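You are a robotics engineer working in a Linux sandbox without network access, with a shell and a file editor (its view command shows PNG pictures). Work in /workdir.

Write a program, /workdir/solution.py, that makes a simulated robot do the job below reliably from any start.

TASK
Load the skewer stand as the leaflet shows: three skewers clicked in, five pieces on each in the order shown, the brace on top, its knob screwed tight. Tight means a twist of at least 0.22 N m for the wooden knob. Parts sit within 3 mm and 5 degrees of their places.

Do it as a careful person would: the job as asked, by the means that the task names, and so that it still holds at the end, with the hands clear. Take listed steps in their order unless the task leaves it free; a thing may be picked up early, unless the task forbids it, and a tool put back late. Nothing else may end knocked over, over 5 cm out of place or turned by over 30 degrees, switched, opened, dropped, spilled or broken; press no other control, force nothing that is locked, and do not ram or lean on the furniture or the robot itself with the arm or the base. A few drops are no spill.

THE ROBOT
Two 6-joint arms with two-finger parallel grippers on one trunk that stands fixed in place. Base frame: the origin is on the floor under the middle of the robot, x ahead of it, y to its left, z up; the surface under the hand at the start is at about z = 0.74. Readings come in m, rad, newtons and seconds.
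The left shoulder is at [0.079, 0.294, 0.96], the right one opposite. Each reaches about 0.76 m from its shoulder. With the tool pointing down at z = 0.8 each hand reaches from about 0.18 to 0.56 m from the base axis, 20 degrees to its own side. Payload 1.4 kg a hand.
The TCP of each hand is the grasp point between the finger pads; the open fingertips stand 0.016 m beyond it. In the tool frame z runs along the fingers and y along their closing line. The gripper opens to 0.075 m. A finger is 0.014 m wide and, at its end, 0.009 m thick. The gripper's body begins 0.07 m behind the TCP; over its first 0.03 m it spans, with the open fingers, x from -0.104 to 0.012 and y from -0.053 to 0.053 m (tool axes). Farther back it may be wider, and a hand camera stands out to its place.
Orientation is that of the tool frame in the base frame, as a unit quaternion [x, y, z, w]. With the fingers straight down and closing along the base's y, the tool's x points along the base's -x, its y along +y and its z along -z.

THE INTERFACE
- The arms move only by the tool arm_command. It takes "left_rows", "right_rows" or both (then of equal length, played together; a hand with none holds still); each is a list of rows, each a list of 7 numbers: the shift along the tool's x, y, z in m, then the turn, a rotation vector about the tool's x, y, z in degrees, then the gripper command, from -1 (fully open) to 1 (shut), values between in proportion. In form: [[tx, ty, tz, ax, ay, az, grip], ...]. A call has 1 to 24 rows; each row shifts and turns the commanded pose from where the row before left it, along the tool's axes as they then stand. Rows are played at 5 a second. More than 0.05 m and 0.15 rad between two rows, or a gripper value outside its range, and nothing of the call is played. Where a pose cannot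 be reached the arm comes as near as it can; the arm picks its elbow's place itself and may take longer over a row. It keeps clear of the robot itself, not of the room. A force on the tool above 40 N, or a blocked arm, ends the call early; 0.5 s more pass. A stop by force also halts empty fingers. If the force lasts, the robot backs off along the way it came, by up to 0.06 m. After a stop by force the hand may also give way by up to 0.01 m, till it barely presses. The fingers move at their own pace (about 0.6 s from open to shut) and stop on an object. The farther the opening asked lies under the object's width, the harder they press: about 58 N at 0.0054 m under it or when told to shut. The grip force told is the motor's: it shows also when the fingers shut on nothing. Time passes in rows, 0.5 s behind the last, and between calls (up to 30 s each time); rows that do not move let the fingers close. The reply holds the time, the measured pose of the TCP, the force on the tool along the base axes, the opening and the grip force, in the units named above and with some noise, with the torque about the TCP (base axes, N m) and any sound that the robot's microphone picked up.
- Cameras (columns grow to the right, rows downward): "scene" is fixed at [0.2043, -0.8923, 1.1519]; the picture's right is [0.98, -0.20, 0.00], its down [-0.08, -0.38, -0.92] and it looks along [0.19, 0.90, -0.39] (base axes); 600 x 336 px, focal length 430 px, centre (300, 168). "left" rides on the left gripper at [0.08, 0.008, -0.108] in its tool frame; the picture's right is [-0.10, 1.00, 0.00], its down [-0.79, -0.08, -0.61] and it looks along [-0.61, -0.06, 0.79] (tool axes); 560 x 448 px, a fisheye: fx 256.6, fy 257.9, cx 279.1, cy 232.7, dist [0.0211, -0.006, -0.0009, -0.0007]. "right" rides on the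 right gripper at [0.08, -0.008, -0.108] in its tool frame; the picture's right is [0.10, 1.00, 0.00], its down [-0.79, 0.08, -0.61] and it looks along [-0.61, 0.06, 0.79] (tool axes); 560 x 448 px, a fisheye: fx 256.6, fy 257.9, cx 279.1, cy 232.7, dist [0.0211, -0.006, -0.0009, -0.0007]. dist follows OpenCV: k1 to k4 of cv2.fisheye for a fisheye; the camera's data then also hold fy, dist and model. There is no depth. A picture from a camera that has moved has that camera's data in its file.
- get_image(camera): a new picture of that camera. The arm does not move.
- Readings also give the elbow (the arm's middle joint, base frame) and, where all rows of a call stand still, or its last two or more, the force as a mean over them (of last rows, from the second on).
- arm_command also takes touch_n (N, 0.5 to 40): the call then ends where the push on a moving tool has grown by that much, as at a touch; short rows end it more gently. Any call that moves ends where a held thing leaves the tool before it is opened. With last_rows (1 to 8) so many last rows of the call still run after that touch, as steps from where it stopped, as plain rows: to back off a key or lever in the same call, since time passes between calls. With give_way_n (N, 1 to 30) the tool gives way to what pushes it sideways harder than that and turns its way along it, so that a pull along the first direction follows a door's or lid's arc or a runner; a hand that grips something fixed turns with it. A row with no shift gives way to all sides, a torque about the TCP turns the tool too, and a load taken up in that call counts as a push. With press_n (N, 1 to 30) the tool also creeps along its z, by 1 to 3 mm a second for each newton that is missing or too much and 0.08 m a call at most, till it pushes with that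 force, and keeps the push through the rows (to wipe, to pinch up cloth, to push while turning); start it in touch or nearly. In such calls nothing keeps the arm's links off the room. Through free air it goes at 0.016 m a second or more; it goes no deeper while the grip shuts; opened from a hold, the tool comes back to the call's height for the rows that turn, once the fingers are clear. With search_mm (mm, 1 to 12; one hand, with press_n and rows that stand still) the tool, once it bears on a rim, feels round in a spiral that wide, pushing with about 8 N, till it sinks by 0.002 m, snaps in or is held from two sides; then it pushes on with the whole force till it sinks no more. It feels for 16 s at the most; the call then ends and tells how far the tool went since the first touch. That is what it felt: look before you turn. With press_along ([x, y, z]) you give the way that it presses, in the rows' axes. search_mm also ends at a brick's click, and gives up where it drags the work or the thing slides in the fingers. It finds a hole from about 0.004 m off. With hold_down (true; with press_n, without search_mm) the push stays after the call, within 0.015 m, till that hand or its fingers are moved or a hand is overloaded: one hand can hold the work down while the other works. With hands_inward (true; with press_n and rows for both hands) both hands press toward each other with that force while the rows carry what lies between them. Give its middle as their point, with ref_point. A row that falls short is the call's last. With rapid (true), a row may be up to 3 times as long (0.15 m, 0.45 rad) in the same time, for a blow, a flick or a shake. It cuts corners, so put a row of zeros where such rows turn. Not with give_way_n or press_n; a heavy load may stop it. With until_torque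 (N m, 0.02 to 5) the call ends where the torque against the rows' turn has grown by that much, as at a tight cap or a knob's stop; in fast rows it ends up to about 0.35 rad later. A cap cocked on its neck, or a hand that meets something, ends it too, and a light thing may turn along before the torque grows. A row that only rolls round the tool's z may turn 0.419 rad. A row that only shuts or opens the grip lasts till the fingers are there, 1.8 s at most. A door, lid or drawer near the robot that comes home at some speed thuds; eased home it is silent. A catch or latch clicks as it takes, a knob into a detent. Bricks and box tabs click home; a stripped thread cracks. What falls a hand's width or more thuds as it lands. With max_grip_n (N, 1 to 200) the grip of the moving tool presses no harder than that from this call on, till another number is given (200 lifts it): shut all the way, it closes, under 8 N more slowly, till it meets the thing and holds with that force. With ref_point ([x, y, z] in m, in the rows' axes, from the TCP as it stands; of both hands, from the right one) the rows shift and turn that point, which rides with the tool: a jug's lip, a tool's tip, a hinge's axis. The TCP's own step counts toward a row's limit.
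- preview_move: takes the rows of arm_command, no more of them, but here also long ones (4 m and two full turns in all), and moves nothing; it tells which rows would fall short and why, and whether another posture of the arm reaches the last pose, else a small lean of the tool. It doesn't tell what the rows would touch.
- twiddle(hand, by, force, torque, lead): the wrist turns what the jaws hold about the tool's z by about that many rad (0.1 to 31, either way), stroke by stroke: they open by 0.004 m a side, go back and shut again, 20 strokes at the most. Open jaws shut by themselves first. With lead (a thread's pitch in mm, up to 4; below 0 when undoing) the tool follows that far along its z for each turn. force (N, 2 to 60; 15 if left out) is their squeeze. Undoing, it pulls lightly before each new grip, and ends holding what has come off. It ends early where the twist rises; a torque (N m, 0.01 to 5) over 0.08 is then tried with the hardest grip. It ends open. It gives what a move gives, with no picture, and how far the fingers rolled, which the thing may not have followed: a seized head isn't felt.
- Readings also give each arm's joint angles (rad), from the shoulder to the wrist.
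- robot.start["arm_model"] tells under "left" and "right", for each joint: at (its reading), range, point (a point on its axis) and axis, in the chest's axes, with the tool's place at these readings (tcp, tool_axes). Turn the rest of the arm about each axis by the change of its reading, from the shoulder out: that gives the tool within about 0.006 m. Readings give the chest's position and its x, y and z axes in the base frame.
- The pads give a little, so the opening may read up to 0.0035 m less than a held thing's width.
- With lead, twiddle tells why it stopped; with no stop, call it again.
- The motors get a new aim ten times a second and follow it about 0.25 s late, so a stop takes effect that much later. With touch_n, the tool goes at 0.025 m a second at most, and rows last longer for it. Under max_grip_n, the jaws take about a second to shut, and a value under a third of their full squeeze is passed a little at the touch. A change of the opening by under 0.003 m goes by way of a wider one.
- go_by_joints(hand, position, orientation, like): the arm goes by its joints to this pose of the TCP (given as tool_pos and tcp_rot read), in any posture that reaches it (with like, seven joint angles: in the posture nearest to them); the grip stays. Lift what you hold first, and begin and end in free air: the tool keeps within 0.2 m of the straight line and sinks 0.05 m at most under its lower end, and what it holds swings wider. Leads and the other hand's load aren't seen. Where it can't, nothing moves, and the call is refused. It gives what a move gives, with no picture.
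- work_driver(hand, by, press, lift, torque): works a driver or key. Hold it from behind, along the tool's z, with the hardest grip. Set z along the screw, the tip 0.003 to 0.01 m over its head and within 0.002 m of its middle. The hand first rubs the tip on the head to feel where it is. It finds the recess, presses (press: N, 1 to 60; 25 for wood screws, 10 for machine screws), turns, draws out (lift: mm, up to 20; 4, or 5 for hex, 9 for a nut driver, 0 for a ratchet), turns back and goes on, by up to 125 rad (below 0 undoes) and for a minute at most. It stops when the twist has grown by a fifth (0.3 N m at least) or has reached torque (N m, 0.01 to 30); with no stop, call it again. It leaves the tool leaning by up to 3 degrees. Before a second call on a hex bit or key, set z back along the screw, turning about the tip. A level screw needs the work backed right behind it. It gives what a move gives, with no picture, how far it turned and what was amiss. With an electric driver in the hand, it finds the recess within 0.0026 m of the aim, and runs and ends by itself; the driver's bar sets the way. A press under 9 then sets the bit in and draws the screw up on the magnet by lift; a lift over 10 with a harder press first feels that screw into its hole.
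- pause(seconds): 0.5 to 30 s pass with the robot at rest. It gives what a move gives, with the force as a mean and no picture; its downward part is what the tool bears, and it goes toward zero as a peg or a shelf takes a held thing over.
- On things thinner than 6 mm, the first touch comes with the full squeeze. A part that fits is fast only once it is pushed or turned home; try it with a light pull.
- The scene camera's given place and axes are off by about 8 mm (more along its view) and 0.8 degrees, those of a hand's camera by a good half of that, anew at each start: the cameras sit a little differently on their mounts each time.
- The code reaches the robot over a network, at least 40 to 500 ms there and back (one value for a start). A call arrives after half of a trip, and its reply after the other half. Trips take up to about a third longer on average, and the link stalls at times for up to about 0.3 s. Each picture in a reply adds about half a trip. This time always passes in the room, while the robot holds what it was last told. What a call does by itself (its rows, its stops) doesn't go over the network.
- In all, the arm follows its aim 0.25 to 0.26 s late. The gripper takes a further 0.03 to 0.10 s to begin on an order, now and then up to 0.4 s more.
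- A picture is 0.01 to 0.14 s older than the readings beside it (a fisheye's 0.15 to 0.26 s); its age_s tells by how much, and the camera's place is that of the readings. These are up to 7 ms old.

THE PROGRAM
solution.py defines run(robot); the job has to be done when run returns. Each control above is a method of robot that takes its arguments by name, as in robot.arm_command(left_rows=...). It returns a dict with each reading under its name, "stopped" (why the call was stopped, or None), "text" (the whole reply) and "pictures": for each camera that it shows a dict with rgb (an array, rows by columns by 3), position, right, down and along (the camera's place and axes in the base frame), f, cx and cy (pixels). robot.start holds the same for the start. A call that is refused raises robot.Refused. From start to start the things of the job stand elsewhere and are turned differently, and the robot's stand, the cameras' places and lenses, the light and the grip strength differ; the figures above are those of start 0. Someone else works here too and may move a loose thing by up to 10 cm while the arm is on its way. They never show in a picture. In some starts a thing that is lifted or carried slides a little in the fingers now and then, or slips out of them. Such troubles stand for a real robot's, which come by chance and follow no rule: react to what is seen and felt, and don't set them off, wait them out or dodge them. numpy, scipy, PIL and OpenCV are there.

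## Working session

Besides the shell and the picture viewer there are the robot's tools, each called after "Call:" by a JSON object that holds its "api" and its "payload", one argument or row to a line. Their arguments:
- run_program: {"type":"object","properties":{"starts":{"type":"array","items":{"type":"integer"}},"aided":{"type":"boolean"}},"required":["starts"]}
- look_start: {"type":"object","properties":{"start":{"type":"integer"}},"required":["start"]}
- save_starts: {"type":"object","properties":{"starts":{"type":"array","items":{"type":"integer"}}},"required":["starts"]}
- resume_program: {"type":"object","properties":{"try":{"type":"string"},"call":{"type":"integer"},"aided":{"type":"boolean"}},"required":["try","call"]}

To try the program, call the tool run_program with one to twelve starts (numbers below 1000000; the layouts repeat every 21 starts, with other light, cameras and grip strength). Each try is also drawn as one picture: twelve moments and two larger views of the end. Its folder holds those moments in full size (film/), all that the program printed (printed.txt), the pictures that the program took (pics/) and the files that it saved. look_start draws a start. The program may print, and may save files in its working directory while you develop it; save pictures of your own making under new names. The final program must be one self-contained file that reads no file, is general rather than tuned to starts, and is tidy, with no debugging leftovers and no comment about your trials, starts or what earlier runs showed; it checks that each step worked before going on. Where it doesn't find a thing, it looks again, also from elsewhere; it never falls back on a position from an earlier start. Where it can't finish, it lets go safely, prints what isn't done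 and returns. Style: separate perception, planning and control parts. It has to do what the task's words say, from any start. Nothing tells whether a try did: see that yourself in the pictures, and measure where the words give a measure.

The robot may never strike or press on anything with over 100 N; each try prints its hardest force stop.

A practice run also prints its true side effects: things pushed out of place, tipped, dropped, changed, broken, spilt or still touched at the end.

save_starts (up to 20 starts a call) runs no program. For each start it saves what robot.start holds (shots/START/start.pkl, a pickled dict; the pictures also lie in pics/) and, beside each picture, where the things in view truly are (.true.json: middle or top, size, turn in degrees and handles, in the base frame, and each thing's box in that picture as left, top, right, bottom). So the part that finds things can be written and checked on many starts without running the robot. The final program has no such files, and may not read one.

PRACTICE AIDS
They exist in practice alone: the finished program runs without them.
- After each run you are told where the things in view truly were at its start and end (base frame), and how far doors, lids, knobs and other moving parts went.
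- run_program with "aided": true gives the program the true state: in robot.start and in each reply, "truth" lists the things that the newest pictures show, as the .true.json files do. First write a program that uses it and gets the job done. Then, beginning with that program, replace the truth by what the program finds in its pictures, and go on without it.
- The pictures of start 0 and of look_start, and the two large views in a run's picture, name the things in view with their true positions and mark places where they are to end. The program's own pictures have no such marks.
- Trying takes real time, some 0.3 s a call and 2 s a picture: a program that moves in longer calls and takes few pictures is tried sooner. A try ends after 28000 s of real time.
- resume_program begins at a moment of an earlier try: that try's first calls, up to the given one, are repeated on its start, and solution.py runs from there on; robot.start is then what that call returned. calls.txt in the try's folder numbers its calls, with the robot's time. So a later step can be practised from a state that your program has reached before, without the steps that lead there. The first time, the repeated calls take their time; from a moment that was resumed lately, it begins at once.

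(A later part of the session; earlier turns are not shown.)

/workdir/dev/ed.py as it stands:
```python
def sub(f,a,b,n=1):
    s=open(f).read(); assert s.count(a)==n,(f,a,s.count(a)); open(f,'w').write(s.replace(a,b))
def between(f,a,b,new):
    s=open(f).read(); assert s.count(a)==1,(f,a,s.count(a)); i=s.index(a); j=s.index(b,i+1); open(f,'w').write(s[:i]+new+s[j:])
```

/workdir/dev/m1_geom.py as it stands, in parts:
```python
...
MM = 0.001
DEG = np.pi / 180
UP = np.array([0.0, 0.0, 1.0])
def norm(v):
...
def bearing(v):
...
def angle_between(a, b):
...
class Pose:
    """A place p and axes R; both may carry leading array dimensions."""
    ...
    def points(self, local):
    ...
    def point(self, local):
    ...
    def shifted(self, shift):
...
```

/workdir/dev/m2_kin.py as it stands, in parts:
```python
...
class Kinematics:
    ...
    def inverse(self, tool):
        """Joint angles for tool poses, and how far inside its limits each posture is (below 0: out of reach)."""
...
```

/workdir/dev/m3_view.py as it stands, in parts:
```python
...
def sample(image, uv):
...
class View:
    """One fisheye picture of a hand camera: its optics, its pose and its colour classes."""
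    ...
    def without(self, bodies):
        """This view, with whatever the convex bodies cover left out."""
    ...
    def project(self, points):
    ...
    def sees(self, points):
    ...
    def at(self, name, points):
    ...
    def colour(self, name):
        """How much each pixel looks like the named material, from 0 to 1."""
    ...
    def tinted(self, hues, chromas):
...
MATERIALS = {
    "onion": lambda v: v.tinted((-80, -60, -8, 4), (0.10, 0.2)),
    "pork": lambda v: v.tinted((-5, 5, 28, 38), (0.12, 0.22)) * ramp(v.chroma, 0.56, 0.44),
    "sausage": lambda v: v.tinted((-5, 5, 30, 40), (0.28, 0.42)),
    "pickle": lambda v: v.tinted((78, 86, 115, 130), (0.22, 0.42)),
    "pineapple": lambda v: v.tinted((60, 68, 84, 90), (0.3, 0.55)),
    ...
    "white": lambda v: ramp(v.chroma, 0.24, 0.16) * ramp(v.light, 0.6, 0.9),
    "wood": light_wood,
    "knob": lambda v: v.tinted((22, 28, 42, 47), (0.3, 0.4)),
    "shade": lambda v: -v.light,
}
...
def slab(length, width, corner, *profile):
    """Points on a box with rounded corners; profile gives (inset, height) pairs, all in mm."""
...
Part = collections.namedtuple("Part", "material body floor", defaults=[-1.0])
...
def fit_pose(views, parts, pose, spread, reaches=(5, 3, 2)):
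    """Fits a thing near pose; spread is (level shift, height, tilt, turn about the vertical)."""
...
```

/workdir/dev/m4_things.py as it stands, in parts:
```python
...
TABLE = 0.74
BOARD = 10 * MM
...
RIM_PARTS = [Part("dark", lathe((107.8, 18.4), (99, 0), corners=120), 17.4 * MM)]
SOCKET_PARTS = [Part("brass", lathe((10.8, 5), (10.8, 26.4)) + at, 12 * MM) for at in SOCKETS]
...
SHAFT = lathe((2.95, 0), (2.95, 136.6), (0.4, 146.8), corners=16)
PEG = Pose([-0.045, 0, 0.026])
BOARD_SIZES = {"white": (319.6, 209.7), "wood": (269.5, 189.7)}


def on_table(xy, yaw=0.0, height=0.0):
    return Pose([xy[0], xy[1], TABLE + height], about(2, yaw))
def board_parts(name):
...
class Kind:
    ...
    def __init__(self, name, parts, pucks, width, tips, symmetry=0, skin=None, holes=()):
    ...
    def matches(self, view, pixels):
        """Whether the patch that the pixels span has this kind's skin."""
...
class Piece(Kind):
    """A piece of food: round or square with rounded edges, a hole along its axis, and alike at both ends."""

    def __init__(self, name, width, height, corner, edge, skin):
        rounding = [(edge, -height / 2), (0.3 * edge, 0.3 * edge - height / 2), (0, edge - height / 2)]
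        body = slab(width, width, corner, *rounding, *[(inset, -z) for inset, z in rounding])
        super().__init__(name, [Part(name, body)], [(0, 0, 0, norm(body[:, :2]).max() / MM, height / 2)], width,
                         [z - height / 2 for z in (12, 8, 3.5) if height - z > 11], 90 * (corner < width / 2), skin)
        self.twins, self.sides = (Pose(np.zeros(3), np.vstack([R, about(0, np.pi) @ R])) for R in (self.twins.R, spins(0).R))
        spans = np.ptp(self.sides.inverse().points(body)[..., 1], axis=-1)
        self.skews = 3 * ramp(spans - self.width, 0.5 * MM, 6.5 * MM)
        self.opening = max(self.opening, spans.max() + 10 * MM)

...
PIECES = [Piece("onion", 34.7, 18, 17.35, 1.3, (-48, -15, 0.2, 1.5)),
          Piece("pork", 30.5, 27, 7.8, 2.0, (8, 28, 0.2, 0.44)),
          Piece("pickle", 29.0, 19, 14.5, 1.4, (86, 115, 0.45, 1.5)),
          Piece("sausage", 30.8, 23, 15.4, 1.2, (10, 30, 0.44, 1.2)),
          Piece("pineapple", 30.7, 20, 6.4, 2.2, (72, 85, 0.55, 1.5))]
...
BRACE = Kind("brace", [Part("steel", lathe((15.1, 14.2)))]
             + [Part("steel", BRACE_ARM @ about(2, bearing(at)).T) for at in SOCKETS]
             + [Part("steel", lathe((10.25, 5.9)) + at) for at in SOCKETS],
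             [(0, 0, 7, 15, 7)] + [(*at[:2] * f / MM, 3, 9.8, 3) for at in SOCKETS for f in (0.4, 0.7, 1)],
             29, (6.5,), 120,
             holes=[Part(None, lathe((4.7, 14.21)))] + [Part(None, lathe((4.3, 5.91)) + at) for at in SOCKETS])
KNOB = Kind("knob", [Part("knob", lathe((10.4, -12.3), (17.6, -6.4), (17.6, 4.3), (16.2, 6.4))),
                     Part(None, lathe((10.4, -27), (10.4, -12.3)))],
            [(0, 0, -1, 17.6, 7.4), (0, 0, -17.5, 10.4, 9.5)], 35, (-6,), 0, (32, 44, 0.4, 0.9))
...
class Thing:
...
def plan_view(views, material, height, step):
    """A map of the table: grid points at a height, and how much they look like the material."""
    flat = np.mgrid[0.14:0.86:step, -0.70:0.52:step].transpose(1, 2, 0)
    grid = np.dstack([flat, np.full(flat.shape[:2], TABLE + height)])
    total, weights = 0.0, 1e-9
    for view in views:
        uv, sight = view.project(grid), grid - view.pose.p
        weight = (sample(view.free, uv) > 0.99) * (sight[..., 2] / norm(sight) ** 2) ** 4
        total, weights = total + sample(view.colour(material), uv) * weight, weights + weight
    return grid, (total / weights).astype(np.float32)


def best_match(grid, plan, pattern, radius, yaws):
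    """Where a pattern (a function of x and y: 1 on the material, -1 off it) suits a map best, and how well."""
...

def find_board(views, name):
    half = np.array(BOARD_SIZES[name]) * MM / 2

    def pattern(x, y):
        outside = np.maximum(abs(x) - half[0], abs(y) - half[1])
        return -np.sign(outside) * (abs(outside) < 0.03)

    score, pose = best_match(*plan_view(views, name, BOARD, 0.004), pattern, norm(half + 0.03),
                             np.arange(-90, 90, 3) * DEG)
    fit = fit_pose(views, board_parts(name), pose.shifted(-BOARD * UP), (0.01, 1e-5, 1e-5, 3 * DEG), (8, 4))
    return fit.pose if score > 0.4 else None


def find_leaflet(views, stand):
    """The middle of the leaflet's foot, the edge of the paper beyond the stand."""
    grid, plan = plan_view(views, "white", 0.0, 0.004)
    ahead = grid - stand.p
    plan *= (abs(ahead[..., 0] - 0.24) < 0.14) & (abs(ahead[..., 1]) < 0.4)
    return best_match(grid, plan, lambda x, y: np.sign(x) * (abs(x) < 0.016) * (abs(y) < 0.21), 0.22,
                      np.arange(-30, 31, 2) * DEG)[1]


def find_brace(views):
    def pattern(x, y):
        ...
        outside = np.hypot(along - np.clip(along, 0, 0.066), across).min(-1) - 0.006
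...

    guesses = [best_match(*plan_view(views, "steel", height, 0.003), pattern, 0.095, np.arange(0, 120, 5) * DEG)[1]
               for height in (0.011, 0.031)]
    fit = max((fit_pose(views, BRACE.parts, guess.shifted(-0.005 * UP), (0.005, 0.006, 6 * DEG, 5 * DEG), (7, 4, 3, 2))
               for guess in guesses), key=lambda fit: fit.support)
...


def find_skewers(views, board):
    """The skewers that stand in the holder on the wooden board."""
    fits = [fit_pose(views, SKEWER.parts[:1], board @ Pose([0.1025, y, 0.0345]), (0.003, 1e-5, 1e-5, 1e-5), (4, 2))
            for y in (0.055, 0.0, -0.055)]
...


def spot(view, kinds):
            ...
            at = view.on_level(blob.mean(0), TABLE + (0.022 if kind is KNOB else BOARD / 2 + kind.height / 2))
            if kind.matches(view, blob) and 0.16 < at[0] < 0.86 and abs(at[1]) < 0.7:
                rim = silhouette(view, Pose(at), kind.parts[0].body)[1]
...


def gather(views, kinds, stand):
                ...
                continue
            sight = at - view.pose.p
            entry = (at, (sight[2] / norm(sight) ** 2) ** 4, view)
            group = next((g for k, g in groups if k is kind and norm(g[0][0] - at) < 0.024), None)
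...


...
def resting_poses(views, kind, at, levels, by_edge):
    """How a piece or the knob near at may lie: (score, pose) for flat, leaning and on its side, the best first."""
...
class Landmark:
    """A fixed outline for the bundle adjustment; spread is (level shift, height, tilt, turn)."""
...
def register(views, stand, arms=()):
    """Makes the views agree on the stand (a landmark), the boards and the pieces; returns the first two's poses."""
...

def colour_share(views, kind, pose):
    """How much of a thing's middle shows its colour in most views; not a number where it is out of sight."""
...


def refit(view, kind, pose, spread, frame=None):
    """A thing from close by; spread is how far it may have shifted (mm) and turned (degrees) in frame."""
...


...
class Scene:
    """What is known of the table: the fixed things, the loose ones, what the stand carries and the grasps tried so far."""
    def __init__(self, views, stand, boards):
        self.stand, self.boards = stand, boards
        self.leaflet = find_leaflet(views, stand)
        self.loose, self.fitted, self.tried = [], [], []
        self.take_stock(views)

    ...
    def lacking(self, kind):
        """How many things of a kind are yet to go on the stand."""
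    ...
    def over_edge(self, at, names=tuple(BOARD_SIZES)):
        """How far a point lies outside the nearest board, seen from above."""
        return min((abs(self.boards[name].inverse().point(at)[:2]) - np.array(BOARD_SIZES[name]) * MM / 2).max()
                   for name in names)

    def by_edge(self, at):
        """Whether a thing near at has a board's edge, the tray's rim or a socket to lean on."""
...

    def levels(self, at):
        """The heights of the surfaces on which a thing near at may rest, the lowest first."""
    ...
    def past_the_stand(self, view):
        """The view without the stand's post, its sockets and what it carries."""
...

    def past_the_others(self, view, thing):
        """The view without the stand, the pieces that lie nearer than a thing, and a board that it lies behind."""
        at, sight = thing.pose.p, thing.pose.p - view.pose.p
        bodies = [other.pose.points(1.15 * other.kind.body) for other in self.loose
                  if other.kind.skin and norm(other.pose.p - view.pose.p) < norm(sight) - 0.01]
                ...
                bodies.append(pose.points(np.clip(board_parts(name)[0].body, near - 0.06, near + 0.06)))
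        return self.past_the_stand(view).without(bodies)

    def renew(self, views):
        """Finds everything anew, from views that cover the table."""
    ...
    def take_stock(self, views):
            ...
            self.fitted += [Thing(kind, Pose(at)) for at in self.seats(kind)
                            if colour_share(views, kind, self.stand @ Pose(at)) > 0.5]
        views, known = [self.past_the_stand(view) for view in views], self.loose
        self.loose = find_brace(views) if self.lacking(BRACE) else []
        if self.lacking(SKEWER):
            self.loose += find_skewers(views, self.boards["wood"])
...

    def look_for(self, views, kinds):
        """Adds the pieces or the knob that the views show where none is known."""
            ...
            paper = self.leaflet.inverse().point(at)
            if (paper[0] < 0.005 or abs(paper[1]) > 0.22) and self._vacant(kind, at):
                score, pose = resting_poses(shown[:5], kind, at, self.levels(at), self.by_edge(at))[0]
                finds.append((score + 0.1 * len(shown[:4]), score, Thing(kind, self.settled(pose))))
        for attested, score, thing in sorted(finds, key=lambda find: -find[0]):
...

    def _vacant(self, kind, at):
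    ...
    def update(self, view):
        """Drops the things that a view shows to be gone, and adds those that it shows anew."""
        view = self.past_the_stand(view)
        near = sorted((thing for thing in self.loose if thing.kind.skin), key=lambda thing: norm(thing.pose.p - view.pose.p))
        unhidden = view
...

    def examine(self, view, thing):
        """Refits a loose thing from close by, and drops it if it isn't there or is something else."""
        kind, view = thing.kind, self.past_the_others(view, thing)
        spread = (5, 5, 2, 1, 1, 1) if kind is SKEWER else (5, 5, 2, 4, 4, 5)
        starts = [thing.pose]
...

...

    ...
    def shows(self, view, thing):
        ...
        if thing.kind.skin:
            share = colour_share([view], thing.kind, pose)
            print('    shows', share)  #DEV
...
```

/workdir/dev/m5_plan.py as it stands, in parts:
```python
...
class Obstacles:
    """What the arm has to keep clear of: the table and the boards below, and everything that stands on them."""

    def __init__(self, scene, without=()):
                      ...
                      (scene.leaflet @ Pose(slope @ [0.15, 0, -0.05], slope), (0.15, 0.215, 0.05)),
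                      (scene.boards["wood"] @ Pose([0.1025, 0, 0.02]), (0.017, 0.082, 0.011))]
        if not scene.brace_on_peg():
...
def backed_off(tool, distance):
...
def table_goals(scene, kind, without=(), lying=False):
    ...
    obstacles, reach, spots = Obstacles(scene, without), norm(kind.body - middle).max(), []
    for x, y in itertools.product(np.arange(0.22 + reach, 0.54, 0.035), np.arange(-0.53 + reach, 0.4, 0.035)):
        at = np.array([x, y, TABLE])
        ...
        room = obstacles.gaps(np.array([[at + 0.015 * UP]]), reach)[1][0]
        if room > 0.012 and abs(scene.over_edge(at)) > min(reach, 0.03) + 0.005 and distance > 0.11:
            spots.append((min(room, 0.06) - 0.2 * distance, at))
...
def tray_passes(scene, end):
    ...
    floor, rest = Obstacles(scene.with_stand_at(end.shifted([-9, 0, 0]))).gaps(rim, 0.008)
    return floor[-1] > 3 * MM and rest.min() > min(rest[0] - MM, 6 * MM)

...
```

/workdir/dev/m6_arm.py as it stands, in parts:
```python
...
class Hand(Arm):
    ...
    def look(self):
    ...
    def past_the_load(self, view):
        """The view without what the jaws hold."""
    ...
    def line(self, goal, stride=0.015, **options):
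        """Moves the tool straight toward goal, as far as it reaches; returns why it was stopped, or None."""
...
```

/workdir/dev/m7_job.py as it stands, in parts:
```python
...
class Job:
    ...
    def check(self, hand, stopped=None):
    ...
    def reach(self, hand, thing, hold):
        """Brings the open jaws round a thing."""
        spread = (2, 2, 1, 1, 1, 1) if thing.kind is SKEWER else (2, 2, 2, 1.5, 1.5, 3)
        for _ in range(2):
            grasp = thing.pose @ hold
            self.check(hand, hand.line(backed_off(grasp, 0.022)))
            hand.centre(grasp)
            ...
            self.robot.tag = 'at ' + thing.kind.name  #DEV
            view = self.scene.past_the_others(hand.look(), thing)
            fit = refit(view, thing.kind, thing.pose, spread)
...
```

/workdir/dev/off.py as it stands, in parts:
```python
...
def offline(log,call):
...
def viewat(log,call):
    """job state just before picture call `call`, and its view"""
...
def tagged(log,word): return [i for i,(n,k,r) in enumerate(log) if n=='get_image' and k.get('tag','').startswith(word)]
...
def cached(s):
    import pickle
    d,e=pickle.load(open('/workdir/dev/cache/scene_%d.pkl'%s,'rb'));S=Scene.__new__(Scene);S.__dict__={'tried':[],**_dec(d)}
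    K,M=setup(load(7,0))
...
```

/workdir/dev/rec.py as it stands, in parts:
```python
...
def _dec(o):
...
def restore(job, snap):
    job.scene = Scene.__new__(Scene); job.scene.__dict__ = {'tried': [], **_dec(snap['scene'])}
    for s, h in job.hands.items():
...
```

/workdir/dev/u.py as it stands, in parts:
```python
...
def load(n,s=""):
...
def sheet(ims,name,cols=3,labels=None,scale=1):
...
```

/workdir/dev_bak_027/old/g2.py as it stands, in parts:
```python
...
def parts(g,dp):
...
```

View /workdir/v/a.png

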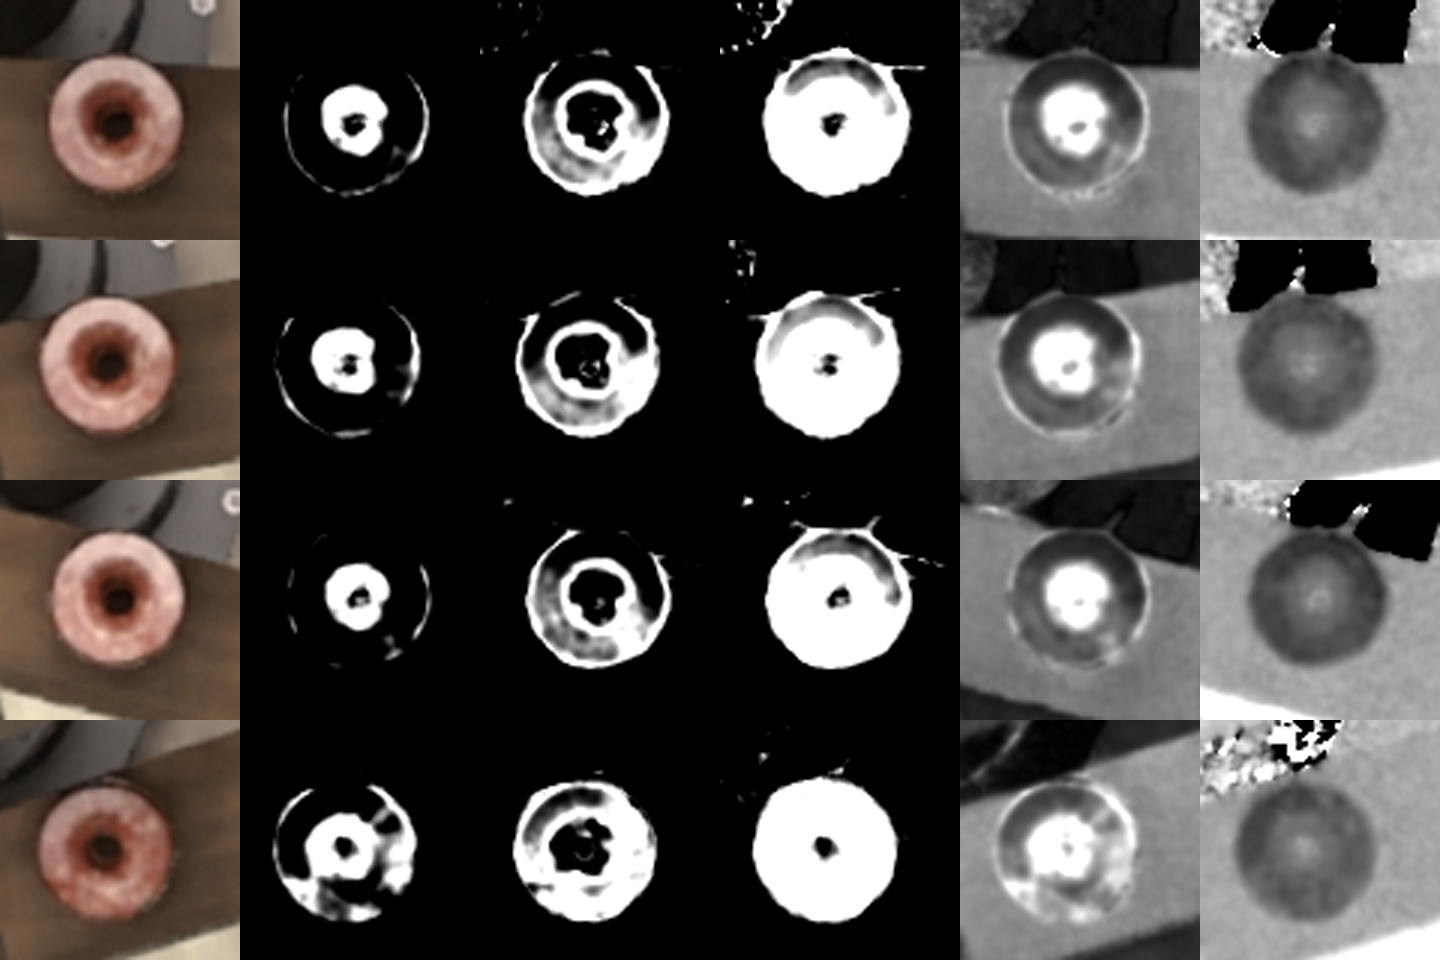

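```bash
cd /workdir/dev; grep -n "gone" ../runs/033_start2*/printed.txt; sed -n 295,351p ../runs/033_start218/printed.txt | grep -v "  aim" | cut -c1-150; sed -n 390,400p ../runs/033_start213/printed.txt | cut -c1-150;  sed -n 40,76p ../runs/033_start213/printed.txt | grep -v "  aim" | cut -c1-150
```

```text
../runs/033_start213/printed.txt:397:    gone pineapple [471.69 202.43 759.59]
../runs/033_start218/printed.txt:140:    gone sausage [306.21 288.41 751.21]
[337 640s] sausage right [305.96 289.07 751.3 ] to [ 439.88 -181.91  850.  ] cost 0.96 tilt 44 hold 44
    ways ['2: 0.71', '88: 0.43', '31: 0.51', '3: 0.59']
    examine [ 0.48 12.    5.79] tilt 2 agree 0.71
    at [ 0.   -0.33  2.75] [-0.12 -1.27 -0.16] agree 0.47 short [-2.38  1.24  4.62]
    gap 30.2 held [-0.21  0.23  2.5 ]
    in hand [ 3.28  0.9  -1.25] [0.35 3.65 3.01] agree 0.57
    stand [ 0.5  -1.86  1.02] [-0.18  0.13 -0.  ] agree 0.80
    miss [6.22 1.9 ] height 22.9 lean 3.3
    in hand [ 3.    0.94 -0.71] [ 0.42  3.28 -2.07] agree 0.62
    stand [-0.61  0.28  1.22] [-0.11  0.24 -0.19] agree 0.79
    miss [-1.32  1.65] height 10.1 lean 1.0
    dipped 1.8 off [-1.5   1.65] F [ 0.1 -0.1  0.5]
    > 357 stopped in row 3 (right hand): the force on the tool changed by as much as was asked; the commanded pose now l
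    lowered 6.2 of 79.0 off [-1.16  1.83] F [-0.4  0.7  0.4] gap 30.2
    > 358 stopped in row 2 (right hand): the force on the tool changed by as much as was asked; the commanded pose now l
    lowered 6.0 of 79.0 off [-0.09  1.75] F [0.9 0.5 0.1] gap 30.2
    in hand [ 0.86 -0.28 -3.46] [ 3.07  5.14 -3.57] agree 0.68
    stand [-0.01  0.4   1.07] [ 0.01  0.19 -0.17] agree 0.77
    miss [ 2.74 -1.52] height 8.3 lean 7.2
    in hand [ 0.27  0.   -0.44] [-0.42  1.18 -2.32] agree 0.59
    stand [-0.72  0.9   0.79] [-0.18  0.24 -0.04] agree 0.80
    miss [0.47 1.46] height 4.4 lean 8.9
    in hand [ 0.14 -0.18  0.06] [-0.55  0.87 -1.52] agree 0.58
    stand [-0.49 -0.09  1.43] [ 0.02  0.31 -0.07] agree 0.79
    miss [ 1.5  -0.12] height 3.3 lean 0.3
    dipped 5.5 off [-1.33 -0.74] F [-0.3 -0.7 -0.1]
    > 367 stopped in row 2 (right hand): the force on the tool changed by as much as was asked; the commanded pose now l
    lowered 5.8 of 79.0 off [ 0.19 -0.67] F [-0.2 -0.2 -0.3] gap 30.2
    > 368 stopped in row 2 (right hand): the force on the tool changed by as much as was asked; the commanded pose now l
    lowered 5.5 of 79.0 off [0.73 0.04] F [ 0.5 -0.4  0. ] gap 30.2
    in hand [ 0.05 -0.02 -0.2 ] [-0.01 -0.09 -0.65] agree 0.57
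    stand [-0.45  0.7   1.05] [-0.04  0.21 -0.17] agree 0.81
    miss [4.19 2.23] height 6.2 lean 1.0
    dipped 6.1 off [-2.3 -1.1] F [-2.  -1.   0.6]
    > 373 stopped in row 2 (right hand): the force on the tool changed by as much as was asked; the commanded pose now l
    lowered 6.1 of 79.0 off [-0.58 -0.54] F [ 0.2 -0.6 -0.2] gap 30.2
    > 374 stopped in row 2 (right hand): the force on the tool changed by as much as was asked; the commanded pose now l
    lowered 5.4 of 79.0 off [-0.49 -0.51] F [-0.7  0.2 -0.1] gap 30.2
    in hand [ 0.41  0.06 -0.98] [-0.33  0.7  -1.48] agree 0.60
    stand [-0.94  0.34  0.99] [-0.11  0.26 -0.06] agree 0.80
    miss [-0.74  0.37] height 6.3 lean 3.7
    dipped 5.6 off [ 0.61 -0.41] F [-1.5 -0.5  1.7]
    lowered 71.2 of 79.0 off [8.64 3.81] F [ 1.2 -0.3  1.5] gap 30.2
    stand [-0.9   1.05  1.69] [-0.11  0.26  0.06] agree 0.77
    shows 0.49335063
[473 914s] pineapple left [475.37 203.64 759.86] to [ 293.53 -119.06  871.5 ] cost 0.42 tilt 25 hold 25
    ways ['2: 0.90', '2: 0.90']
    examine [-3.68 -1.21 -0.27] tilt 2 agree 0.90
    at [0. 0. 0.] [0. 0. 0.] agree 0.00 short [ 0.38 -0.27 -0.52]
    gap 0.0 held [ 0.41 -0.29 -0.54]
Setback with the pineapple: the jaws missed it
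[483 938s] pineapple left [471.69 202.43 759.59] to [ 293.53 -119.06  871.5 ] cost 0.42 tilt 25 hold 25
    gone pineapple [471.69 202.43 759.59]
    new pineapple [437.41 148.76 760.58] tilt 0 score 1.07 1
Setback with the pineapple: it isn't where it was
[485 942s] pineapple left [377.94 198.64 760.14] to [391.79 -67.75 871.5 ] cost 0.42 tilt 25 hold 25
[44 88s] skewer right [ 451.52 -448.2   774.5 ] to [391.93 -68.05 770.5 ] cost 0.04 tilt 10 hold 10
    ways ['1: 0.54']
    examine [-1.12 -3.34 -0.05] tilt 1 agree 0.54
    at [-0.04  0.65  1.03] [0.11 0.74 0.07] agree 0.61 short [-1.31  2.4   0.6 ]
    gap 5.0 held [ 3.59 -3.66 -0.26]
    in hand [0.4  0.64 0.03] [ 0.46  0.11 -0.03] agree 0.91
    stand [-0.72  3.03  0.82] [ 0.14  0.16 -0.08] agree 0.75
    miss [3.38 4.67] height 20.0 lean 0.5
    in hand [ 0.69  0.55 -1.24] [ 0.38  0.31 -0.03] agree 0.88
    stand [-0.6   2.56  1.17] [ 0.19  0.22 -0.18] agree 0.75
    miss [-0.58  0.98] height 9.8 lean 0.3
    dipped -0.6 off [4.53 0.64] F [-1.2 -0.2  4.6]
    lowered 0.9 of 28.0 off [3.32 2.1 ] F [-1.2 -1.5 14.2] gap 5.0
    lowered 2.2 of 28.0 off [4.   1.92] F [-1.7 -0.6 19.5] gap 5.0
    in hand [ 0.24 -0.16 -0.27] [-0.1   0.36 -0.05] agree 0.88
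    stand [-1.02  2.79  1.21] [ 0.18  0.25 -0.17] agree 0.74
    miss [-7.52 -3.5 ] height 11.8 lean 2.2
    in hand [ 0.35 -0.09 -0.51] [-0.07  0.34 -0.03] agree 0.85
    stand [-0.95  2.88  1.13] [ 0.21  0.23 -0.09] agree 0.75
    miss [-0.3   1.02] height 10.2 lean 0.1
    dipped 4.7 off [ 0.97 -0.84] F [-0.1  0.6  0.1]
    > 75 heard: snap
    lowered 14.9 of 28.0 off [0.21 1.97] F [ 3.1  2.  10.7] gap 5.0
    stand [0.57 1.95 2.16] [ 0.24  0.16 -0.24] agree 0.73
    shows [-0.13  0.37 -0.79] [-0.14  0.47  0.04] agree 0.80
```

```bash
cd /workdir/dev; cat >> off.py <<'E'
def survey_views(log):
    first=min(i for i,(n,k,r) in enumerate(log) if k.get('snap') and k['snap']['scene'])
    job=offline(log,first);V=[]
    for c in [i for i,(n,k,r) in enumerate(log) if n=='get_image' and i<first][-12:]:
        n,k,r=log[c];h=job.hands[k['camera']]
        V.append(View(r['pictures'][k['camera']],h.kin,k['snap']['hands'][k['camera']]['q'],h.mount,0.075))
    return job,V
FULL=[(33,46),(33,211),(33,213),(33,218),(31,46),(31,57),(31,62),(20,44),(20,56),(20,53),(18,0),(18,7)]
E
cat > t75.py <<'E'
from off import *
MATERIALS['table']=lambda v: v.tinted((36,43,60,68),(0.16,0.26))
def plan_view(views, material, height, step):
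    flat = np.mgrid[0.08:0.96:step, -0.74:0.7:step].transpose(1, 2, 0)
    grid = np.dstack([flat, np.full(flat.shape[:2], TABLE + height)])
    total, weights = 0.0, 1e-9
    for view in views:
        uv, sight = view.project(grid), grid - view.pose.p
        weight = (sample(view.free, uv) > 0.99) * (sight[..., 2] / norm(sight) ** 2) ** 4
        total, weights = total + sample(view.colour(material), uv) * weight, weights + weight
    return grid, (total / weights).astype(np.float32)
ims=[]
for run,s in FULL:
    job,V=survey_views(load(run,s));t=time.time()
    grid,plan=plan_view(V,'table',0,0.006)
    half=np.array([.31,.6])
    def pattern(x,y):
        outside=np.maximum(abs(x)-half[0],abs(y)-half[1]);return -np.sign(outside)*(abs(outside)<0.03)
    score,pose=best_match(grid,plan,pattern,0.68,np.arange(-6,7,1)*DEG)
    fit=fit_pose(V,[Part('table',slab(620,1200,1,(0,0)))],pose,(0.01,1e-5,1e-5,1*DEG),(8,4))
    print(run,s,'%.2f'%score,pose.p,bearing(pose.R[:,0])/DEG,fit.pose.p,'%.1f %.2f'%(bearing(fit.pose.R[:,0])/DEG,fit.agreement),'stand',job.scene.stand.p,'%.1fs'%(time.time()-t))
    im=np.repeat((plan*255).astype(np.uint8)[...,None],3,2)
    c=((fit.pose.points(np.array([[1,1,0],[1,-1,0],[-1,-1,0],[-1,1,0]])*[*half,0])-grid[0,0])[:,1::-1]/0.006).round().astype(np.int32)
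    cv2.polylines(im,[c],True,(255,0,0),1);ims.append(im[::-1,::-1])
sheet(ims,'a',4,scale=1.5)
E
python t75.py
```

```text
33 46 0.68 [ 0.584 -0.038  0.74 ] -1.0 [ 0.585 -0.038  0.74 ] -0.6 0.44 stand [ 0.459 -0.112  0.74 ] 0.3s
33 211 0.68 [ 0.482 -0.038  0.74 ] 1.0 [ 0.482 -0.039  0.74 ] 0.6 0.50 stand [ 0.363 -0.12   0.74 ] 0.3s
33 213 0.65 [ 0.476 -0.044  0.74 ] -1.0 [ 0.476 -0.047  0.74 ] -0.7 0.46 stand [ 0.358 -0.122  0.74 ] 0.4s
33 218 0.68 [ 0.53  -0.044  0.74 ] -1.0 [ 0.528 -0.047  0.74 ] -0.6 0.48 stand [ 0.409 -0.126  0.74 ] 0.3s
31 46 0.66 [ 0.584 -0.032  0.74 ] -1.0 [ 0.587 -0.038  0.74 ] -0.5 0.39 stand [ 0.401 -0.166  0.74 ] 0.3s
31 57 0.51 [ 0.518 -0.032  0.74 ] 1.0 [ 0.521 -0.033  0.74 ] 0.7 0.51 stand [ 0.403 -0.115  0.74 ] 0.3s
31 62 0.66 [ 0.476 -0.032  0.74 ] 1.0 [ 0.48 -0.03  0.74] 1.1 0.45 stand [ 0.285 -0.109  0.74 ] 0.3s
20 44 0.69 [ 0.584 -0.002  0.74 ] -1.0 [ 0.588 -0.002  0.74 ] -1.1 0.42 stand [ 0.47 -0.08  0.74] 0.3s
20 56 0.65 [ 0.542 -0.038  0.74 ] 1.0 [ 0.539 -0.039  0.74 ] 0.3 0.42 stand [ 0.433 -0.112  0.74 ] 0.3s
20 53 0.68 [ 0.518 -0.044  0.74 ] 0.0 [ 0.522 -0.046  0.74 ] -0.4 0.46 stand [ 0.403 -0.126  0.74 ] 0.3s
18 0 0.69 [ 0.476 -0.032  0.74 ] 1.0 [ 0.479 -0.034  0.74 ] 0.4 0.51 stand [ 0.359 -0.115  0.74 ] 0.4s
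18 7 0.69 [ 0.548 -0.038  0.74 ] 0.0 [ 0.551 -0.038  0.74 ] 0.2 0.45 stand [ 0.439 -0.12   0.74 ] 0.3s
```

View /workdir/v/a.png

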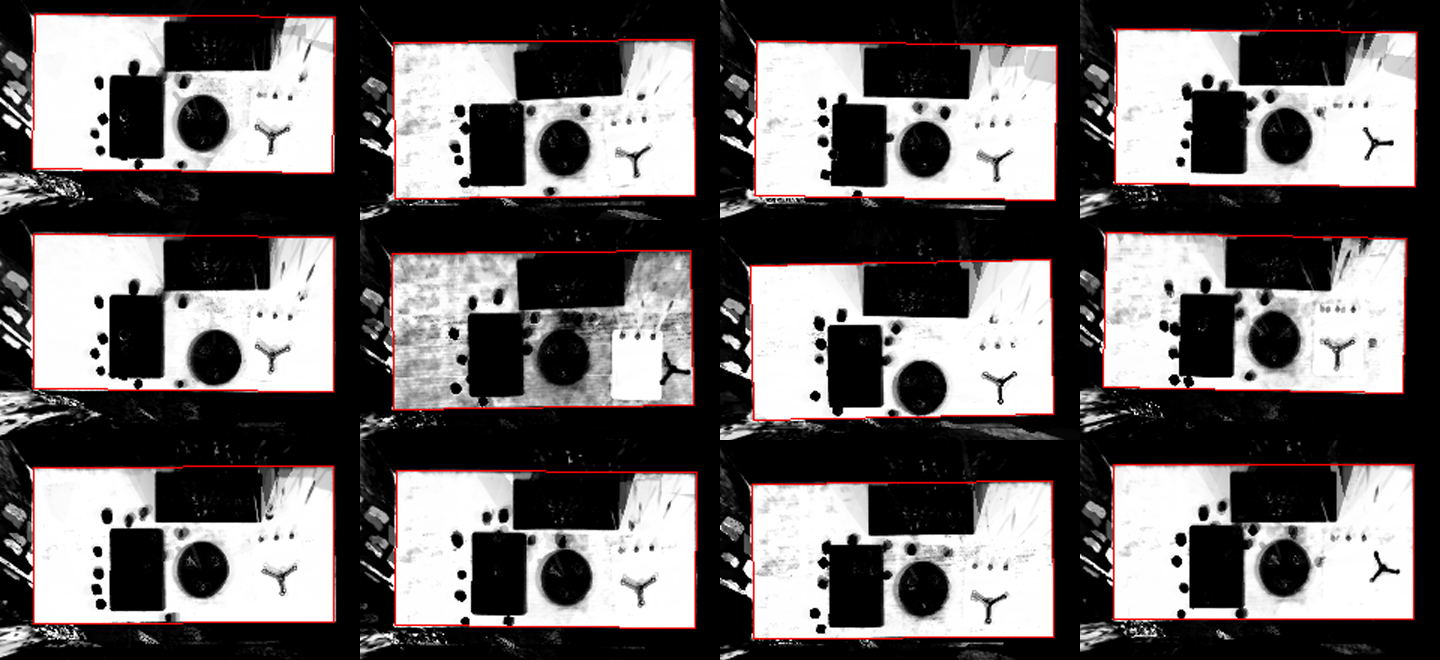

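```bash
cd /workdir/dev; cp -r /workdir/dev /workdir/dev_bak_033; cat > t76.py <<'E'
from off import *
import pickle,sys
out={}
for run,s in FULL:
    job,V=survey_views(load(run,s));t=time.time()
    stand=Landmark(RIM_PARTS+SOCKET_PARTS,job.scene.stand);pose,boards=register(V,stand)
    import io,contextlib
    with contextlib.redirect_stdout(io.StringIO()) as f: S=Scene(V,pose,boards)
    sc=[float(l.split('score')[1].split()[0]) for l in f.getvalue().splitlines() if 'score' in l]
    out[run,s]=[(t.kind.name,t.pose.p,angle_between(t.pose.axis,UP)/DEG) for t in S.loose]
    print(run,s,len(S.loose),'scores min %.2f mean %.2f'%(min(sc),np.mean(sc)),getattr(S,'table',None) and S.table.p,'%.1fs'%(time.time()-t))
pickle.dump(out,open('cache/stock_%s.pkl'%sys.argv[1],'wb'))
if len(sys.argv)>2:
    old=pickle.load(open('cache/stock_%s.pkl'%sys.argv[2],'rb'))
    for key in out:
        for n,p,t in out[key]:
            o=min(old[key],key=lambda o:norm(o[1]-p))
            if o[0]!=n or norm(o[1]-p)>0.002 or abs(o[2]-t)>8: print(key,n,p/MM,'%.0f'%t,'was',o[0],o[1]/MM,'%.0f'%o[2])
E
python t76.py a
python - <<'E'
from ed import *
sub('m3_view.py','''    "pickle": lambda''','''    "meat": lambda v: v.tinted((-5, 5, 30, 40), (0.06, 0.14)),
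    "pickle": lambda''')
sub('m3_view.py','''    "wood": light_wood,
''','''    "wood": light_wood,
    "table": lambda v: v.tinted((32, 40, 62, 70), (0.14, 0.23)),
''')
f='m4_things.py'
sub(f,'''PEG = Pose([-0.045, 0, 0.026])
''','''PEG = Pose([-0.045, 0, 0.026])
HOLDER = Pose([0.1025, 0, 0.02])
HOLDER_SIZE = (34, 164)
TABLE_SIZE = (620, 1200)
''')
sub(f,'''    def __init__(self, name, width, height, corner, edge, skin):''','''    def __init__(self, name, material, width, height, corner, edge, skin):''')
sub(f,'[Part(name, body)], [(0, 0, 0,','[Part(material, body)], [(0, 0, 0,')
for n,m in (('onion','onion'),('pork','meat'),('pickle','pickle'),('sausage','meat'),('pineapple','pineapple')):
    sub(f,'Piece("%s", '%n,'Piece("%s", "%s", '%(n,m))
between(f,'def find_board(views, name):','def find_leaflet','''def find_rectangle(views, material, height, size, step, yaws):
    """How well a rectangle of the material (size in mm) shows at a height, and its pose."""
    half = np.array(size) * MM / 2

    def pattern(x, y):
        outside = np.maximum(abs(x) - half[0], abs(y) - half[1])
        return -np.sign(outside) * (abs(outside) < 0.03)

    return best_match(*plan_view(views, material, height, step), pattern, norm(half + 0.03), yaws)


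def outside_of(pose, size, at):
    """How far a point lies outside a rectangle (size in mm), seen from above."""
    return (abs(pose.inverse().point(at)[:2]) - np.array(size) * MM / 2).max()


def find_board(views, name):
    score, pose = find_rectangle(views, name, BOARD, BOARD_SIZES[name], 0.004, np.arange(-90, 90, 3) * DEG)
    fit = fit_pose(views, board_parts(name), pose.shifted(-BOARD * UP), (0.01, 1e-5, 1e-5, 3 * DEG), (8, 4))
    return fit.pose if score > 0.4 else None


''')
sub(f,'board @ Pose([0.1025, y, 0.0345])','board @ HOLDER @ Pose([0, y, 0.0145])')
sub(f,'''            if kind.matches(view, blob) and 0.16 < at[0] < 0.86 and abs(at[1]) < 0.7:''','''            if kind.matches(view, blob) and 0.15 < at[0] < 0.9 and abs(at[1]) < 0.7:''')
sub(f,'''        self.leaflet = find_leaflet(views, stand)
''','''        self.table = find_rectangle(views, "table", 0.0, TABLE_SIZE, 0.006, np.arange(-10, 11) * DEG)[1]
        self.leaflet = find_leaflet(views, stand)
''')
between(f,'''        return min((abs(self.boards[name].inverse()''','''    def by_edge''','''        return min(outside_of(self.boards[name], BOARD_SIZES[name], at) for name in names)

    def off_table(self, at):
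        return outside_of(self.table, TABLE_SIZE, at)

''')
sub(f,'''"""The view without the stand, the pieces that lie nearer than a thing, and a board that it lies behind."""''','''"""The view without the stand, the pieces that lie nearer than a thing, and a board or the holder that it lies behind."""''')
sub(f,'''        return self.past_the_stand(view).without(bodies)
''','''        holder = self.boards["wood"] @ HOLDER
        beyond, eye = holder.inverse().points([at, view.pose.p])[:, 0]
        if beyond * eye < 0 and outside_of(holder, HOLDER_SIZE, at) > 0:
            bodies.append(holder.points(slab(*HOLDER_SIZE, 1, (0, -10), (0, 11))))
        return self.past_the_stand(view).without(bodies)
''')
sub(f,'''        self.loose = find_brace(views) if self.lacking(BRACE) else []
''','''        self.loose = [brace for brace in (find_brace(views) if self.lacking(BRACE) else []) if self.off_table(brace.pose.p) < 0]
''')
sub(f,'''            if (paper[0] < 0.005 or abs(paper[1]) > 0.22) and self._vacant(kind, at):
                score, pose = resting_poses(shown[:5], kind, at, self.levels(at), self.by_edge(at))[0]
''','''            if (paper[0] < 0.005 or abs(paper[1]) > 0.22) and self.off_table(at) < 0.005 and self._vacant(kind, at):
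                shown = [self.past_the_others(view, at) for view in shown[:5]]
                score, pose = resting_poses(shown, kind, at, self.levels(at), self.by_edge(at))[0]
''')
sub(f,'def past_the_others(self, view, thing):','def past_the_others(self, view, at):')
sub(f,"the pieces that lie nearer than a thing, and a board or the holder that it lies behind.","the pieces that lie nearer than at, and a board or the holder that at lies behind.")
sub(f,'''        at, sight = thing.pose.p, thing.pose.p - view.pose.p
''','''        sight = at - view.pose.p
''')
between(f,'''        view = self.past_the_stand(view)
        near = sorted(''','''    def examine''','''        for thing in [thing for thing in self.loose if thing.kind.skin and norm(thing.pose.p - view.pose.p) < 0.33]:
            if colour_share([self.past_the_others(view, thing.pose.p)], thing.kind.parts[0].material, thing) < 0.1:
                print('    gone', thing.kind.name, thing.pose.p / MM)  #DEV
                self.loose.remove(thing)
        self.look_for([self.past_the_stand(view)], PIECES + [KNOB])

''')
between(f,'def colour_share(','def refit','''def colour_share(views, material, thing):
    """How much of a thing's middle shows the material in most views; not a number where it is out of sight."""
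    points = thing.pose.points(0.6 * thing.kind.parts[0].body)
    shares = [view.at(material, points[view.sees(points)]).mean() for view in views if view.sees(points).mean() > 0.7]
    return np.median(shares) if shares else np.nan


''')
sub(f,'colour_share(views, kind, self.stand @ Pose(at)) > 0.5','colour_share(views, kind.name, Thing(kind, self.stand @ Pose(at))) > 0.5')
sub(f,'colour_share([view], thing.kind, pose)','colour_share([view], thing.kind.parts[0].material, Thing(thing.kind, pose))')
sub(f,'''        kind, view = thing.kind, self.past_the_others(view, thing)
''','''        kind, view = thing.kind, self.past_the_others(view, thing.pose.p)
        if kind.skin and view.sees(thing.pose.points(kind.parts[0].body)).mean() < 0.4:
            return
''')
sub(f,'''"""Refits a loose thing from close by, and drops it if it isn't there or is something else."""''','''"""Refits a loose thing from close by, unless it is hidden, and drops it if it isn't there or is something else."""''')
f='m5_plan.py'
sub(f,'''(scene.boards["wood"] @ Pose([0.1025, 0, 0.02]), (0.017, 0.082, 0.011))]''','''(scene.boards["wood"] @ HOLDER, np.r_[HOLDER_SIZE, 22] * MM / 2)]
        self.boxes += [(scene.table @ Pose([0, end * (TABLE_SIZE[1] * MM / 2 + 0.33), 0]), (1, 0.3, 1)) for end in (-1, 1)]''')
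sub(f,'''"""What the arm has to keep clear of: the table and the boards below, and everything that stands on them."""''','''"""What the arm has to keep clear of: the table and the boards, what stands on them, and the room beyond the table's ends."""''')
sub(f,'''        if room > 0.012 and abs(scene.over_edge(at)) > min(reach, 0.03) + 0.005 and distance > 0.11:''','''        level = abs(scene.over_edge(at)) > min(reach, 0.03) + 0.005 and scene.off_table(at) < -reach - 0.045
        if level and room > 0.012 and distance > 0.11:''')
sub(f,'np.arange(0.22 + reach, 0.54, 0.035)','np.arange(0.22 + reach, 0.58, 0.035)')
sub(f,'return floor[-1] > 3 * MM and rest','return scene.off_table(end.p) < -0.12 and floor[-1] > 3 * MM and rest')
f='m7_job.py'
sub(f,'self.scene.past_the_others(hand.look(), thing)','self.scene.past_the_others(hand.look(), thing.pose.p)')
sub(f,'''        for _ in range(2):
            grasp = thing.pose @ hold
            self.check(hand, hand.line(backed_off(grasp, 0.022)))''','''        for hold in (hold, hold @ Pose([3 * MM, 0, 0])):
            grasp = thing.pose @ hold
            self.check(hand, hand.line(backed_off(grasp, 0.022)))''')
sub(f,'''"""Brings the open jaws round a thing."""''','''"""Brings the open jaws round a thing; if they are stopped, once more with their wide side farther from the table."""''')
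sub('rec.py',"{'tried': [], **_dec(snap['scene'])}","{'tried': [], **_dec(snap['scene'])}; job.scene.__dict__.setdefault('table', on_table([job.scene.boards['wood'].p[0] + 0.125, -0.035]))")
sub('off.py',"{'tried':[],**_dec(d)}","{'tried':[],**_dec(d)};S.__dict__.setdefault('table',on_table([S.stand.p[0]+0.12,-0.035]))")
E
python t76.py b a
```

```text
33 46 20 scores min 0.86 mean 1.01 None 20.0s
33 211 20 scores min 0.84 mean 1.00 None 22.6s
33 213 20 scores min 0.80 mean 0.96 None 28.6s
33 218 20 scores min 0.69 mean 0.99 None 26.8s
31 46 20 scores min 0.83 mean 1.02 None 27.1s
31 57 20 scores min 0.78 mean 0.99 None 26.5s
31 62 20 scores min 0.77 mean 0.98 None 21.7s
20 44 20 scores min 0.77 mean 0.97 None 20.3s
20 56 20 scores min 0.62 mean 0.99 None 24.8s
20 53 20 scores min 0.65 mean 1.00 None 26.5s
18 0 20 scores min 0.92 mean 1.01 None 28.1s
18 7 20 scores min 0.71 mean 1.01 None 25.5s
33 46 20 scores min 0.83 mean 1.00 [ 0.584 -0.076  0.74 ] 22.3s
33 211 20 scores min 0.81 mean 1.01 [ 0.482 -0.076  0.74 ] 18.6s
33 213 20 scores min 0.81 mean 0.97 [ 0.476 -0.076  0.74 ] 20.7s
33 218 20 scores min 0.68 mean 1.00 [ 0.53  -0.076  0.74 ] 18.7s
31 46 20 scores min 0.82 mean 1.01 [ 0.584 -0.076  0.74 ] 20.0s
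31 57 20 scores min 0.80 mean 1.00 [ 0.524 -0.076  0.74 ] 21.4s
31 62 20 scores min 0.74 mean 0.99 [ 0.482 -0.076  0.74 ] 20.1s
20 44 20 scores min 0.80 mean 0.99 [ 0.584 -0.004  0.74 ] 18.4s
20 56 20 scores min 0.61 mean 0.99 [ 0.542 -0.076  0.74 ] 18.0s
20 53 20 scores min 0.70 mean 1.00 [ 0.524 -0.076  0.74 ] 20.6s
18 0 20 scores min 0.91 mean 1.02 [ 0.482 -0.076  0.74 ] 20.5s
18 7 20 scores min 0.70 mean 1.01 [ 0.548 -0.076  0.74 ] 17.9s
(33, 218) sausage [594.994 126.273 755.598] 94 was sausage [596.654 126.752 756.305] 29
(20, 44) pineapple [420.877 317.18  751.111] 0 was pineapple [419.935 316.058 753.727] 12
```

```bash
cd /workdir/dev; python - <<'E'
from ed import *
f='m4_things.py'
sub(f,'colour_share([view], thing.kind.parts[0].material, Thing(thing.kind, pose))','colour_share([view], thing.kind.name, Thing(thing.kind, pose))')
sub(f,'np.mgrid[0.14:0.86:step, -0.70:0.52:step]','np.mgrid[0.13:0.88:step, -0.70:0.66:step]')
sub(f,'''    """How far a point lies outside a rectangle (size in mm), seen from above."""
    return (abs(pose.inverse().point(at)[:2]) - np.array(size) * MM / 2).max()''','''    """How far points lie outside a rectangle (size in mm), seen from above."""
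    return (abs(((at - pose.p) @ pose.R)[..., :2]) - np.array(size) * MM / 2).max(-1)''')
sub(f,'''        self.loose = [brace for brace in (find_brace(views) if self.lacking(BRACE) else []) if self.off_table(brace.pose.p) < 0]
''','''        self.loose = find_brace(views, self.table) if self.lacking(BRACE) else []
''')
sub(f,'def find_brace(views):','def find_brace(views, table):')
sub(f,'''    guesses = [best_match(*plan_view(views, "steel", height, 0.003), pattern, 0.095, np.arange(0, 120, 5) * DEG)[1]
               for height in (0.011, 0.031)]
''','''    plans = [plan_view(views, "steel", height, 0.003) for height in (0.011, 0.031)]
    guesses = [best_match(grid, plan * (outside_of(table, TABLE_SIZE, grid) < 0), pattern, 0.095, np.arange(0, 120, 5) * DEG)[1]
               for grid, plan in plans]
''')
E
python t76.py c b; cat > t77.py <<'E'
from off import *
import sys
# redo the searches of a run offline
run,s=map(int,sys.argv[1:3]);log=load(run,s);C=tagged(log,'search')
groups=np.split(C,np.flatnonzero(np.diff(C)>12)+1)
groups=[g[i:i+12] for g in groups for i in range(0,len(g),12)] if len(sys.argv)<4 else [[c for c in C if int(sys.argv[3])<=c<=int(sys.argv[4])]]
for g in groups:
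    V=[]
    for c in g:
        job,h,v=viewat(log,c);V.append(h.past_the_load(v))
    print(g[0],g[-1],len(g));job.scene.loose=[];job.scene.renew(V)
E
python t77.py 33 46; python t64.py "[(33,213,[332,359,387,413]),(33,46,[513,515])]"
```

```text
33 46 20 scores min 0.85 mean 1.00 [ 0.58 -0.04  0.74] 32.5s
33 211 20 scores min 0.82 mean 1.01 [ 0.484 -0.04   0.74 ] 29.5s
33 213 20 scores min 0.81 mean 0.97 [ 0.478 -0.046  0.74 ] 28.1s
33 218 20 scores min 0.68 mean 1.00 [ 0.526 -0.046  0.74 ] 21.3s
31 46 20 scores min 0.82 mean 1.01 [ 0.58 -0.04  0.74] 19.9s
31 57 20 scores min 0.80 mean 1.00 [ 0.52  -0.034  0.74 ] 20.0s
31 62 20 scores min 0.74 mean 0.99 [ 0.478 -0.034  0.74 ] 19.2s
20 44 20 scores min 0.81 mean 0.99 [ 0.586 -0.004  0.74 ] 17.7s
20 56 20 scores min 0.62 mean 0.99 [ 0.538 -0.04   0.74 ] 18.3s
20 53 20 scores min 0.75 mean 1.01 [ 0.52  -0.046  0.74 ] 20.7s
18 0 20 scores min 0.92 mean 1.02 [ 0.478 -0.034  0.74 ] 21.0s
18 7 20 scores min 0.70 mean 1.01 [ 0.55 -0.04  0.74] 21.9s
(33, 218) pineapple [296.577 228.559 761.088] 0 was pineapple [296.668 228.822 761.174] 13
425 448 12
    follow stand [-0.689 -0.253 -0.   ] [0.55, 0.48, 0.49, 0.49, 0.53, 0.55, 0.52, 0.5, 0.48, 0.48, 0.48]
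    new knob [ 628.284 -505.927  765.686] tilt 0 score 0.84 4
488 511 12
    follow stand [-0.487 -0.051  0.   ] [0.41, 0.27, 0.27, 0.29, 0.4, 0.41, 0.4, 0.29, 0.28, 0.27, 0.27]
    new knob [ 605.477 -366.669  752.377] tilt 144 score 0.61 4
519 548 12
    follow stand [-0.435  0.159 -0.005] [0.46, 0.31, 0.32, 0.37, 0.46, 0.46, 0.46, 0.34, 0.33, 0.32, 0.31]
    new knob [ 602.668 -362.469  767.002] tilt 0 score 0.74 1
550 579 12
    follow stand [-0.699  0.438 -0.   ] [0.44, 0.32, 0.32, 0.35, 0.44, 0.44, 0.44, 0.34, 0.33, 0.32, 0.32]
    new knob [ 591.513 -373.926  751.464] tilt 159 score 0.92 1
581 610 12
    follow stand [-0.413 -0.243  0.001] [0.42, 0.27, 0.27, 0.29, 0.42, 0.42, 0.42, 0.29, 0.28, 0.27, 0.26]
    new knob [ 607.324 -367.949  752.881] tilt 140 score 0.68 4
612 636 12
    follow stand [-0.522 -0.214 -0.008] [0.41, 0.29, 0.3, 0.33, 0.41, 0.41, 0.42, 0.31, 0.3, 0.29, 0.29]
638 667 12
    follow stand [-0.376  0.44  -0.001] [0.48, 0.34, 0.34, 0.37, 0.48, 0.48, 0.48, 0.35, 0.34, 0.33, 0.34]
    new knob [ 595.908 -368.019  755.353] tilt 180 score 0.69 4
669 688 10
    follow stand [ 0.033 -0.686  0.004] [0.4, 0.27, 0.27, 0.28, 0.4, 0.4, 0.4, 0.29, 0.28, 0.26, 0.27]
    new knob [ 606.506 -368.023  753.515] tilt 143 score 0.66 4
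    ways ['1: 0.84', '1: 0.87']
    examine [ 0.418 -1.009 -1.992] tilt 1 agree 0.84
332 [185.598 153.382 752.886] [186.015 152.373 750.894] lowest -0.6061907695076307 tool tilt 30
    ways ['1: 0.86', '1: 0.88']
    examine [-0.058 -3.348 -1.816] tilt 1 agree 0.86
359 [185.308 153.49  752.816] [185.249 150.142 751.   ] lowest -0.5002435590081289 tool tilt 30
    ways ['0: 0.84', '1: 0.87', '5: 0.90', '85: 0.49']
    examine [ 0.163 -5.227 -0.855] tilt 0 agree 0.84
387 [185.111 156.307 751.674] [185.274 151.08  750.819] lowest -0.6810071944434171 tool tilt 29
    ways ['2: 0.91', '1: 0.91', '2: 0.91', '90: 0.48']
    examine [-0.532 -1.725 -3.011] tilt 2 agree 0.91
413 [185.842 153.286 753.957] [185.31  151.561 750.946] lowest -0.5539191775513208 tool tilt 30
    ways ['2: 0.28', '179: 0.76', '178: 0.64', '73: 0.48']
    examine [  9.771  -1.709 -19.95 ] tilt 179 agree 0.76
513 [ 604.289 -366.774  766.336] [ 614.06  -368.482  746.386] lowest -0.013983423115981886 tool tilt 25
515 [ 613.444 -368.461  746.553] [ 613.444 -368.461  746.553] lowest 0.15258813178919972 tool tilt 43
```

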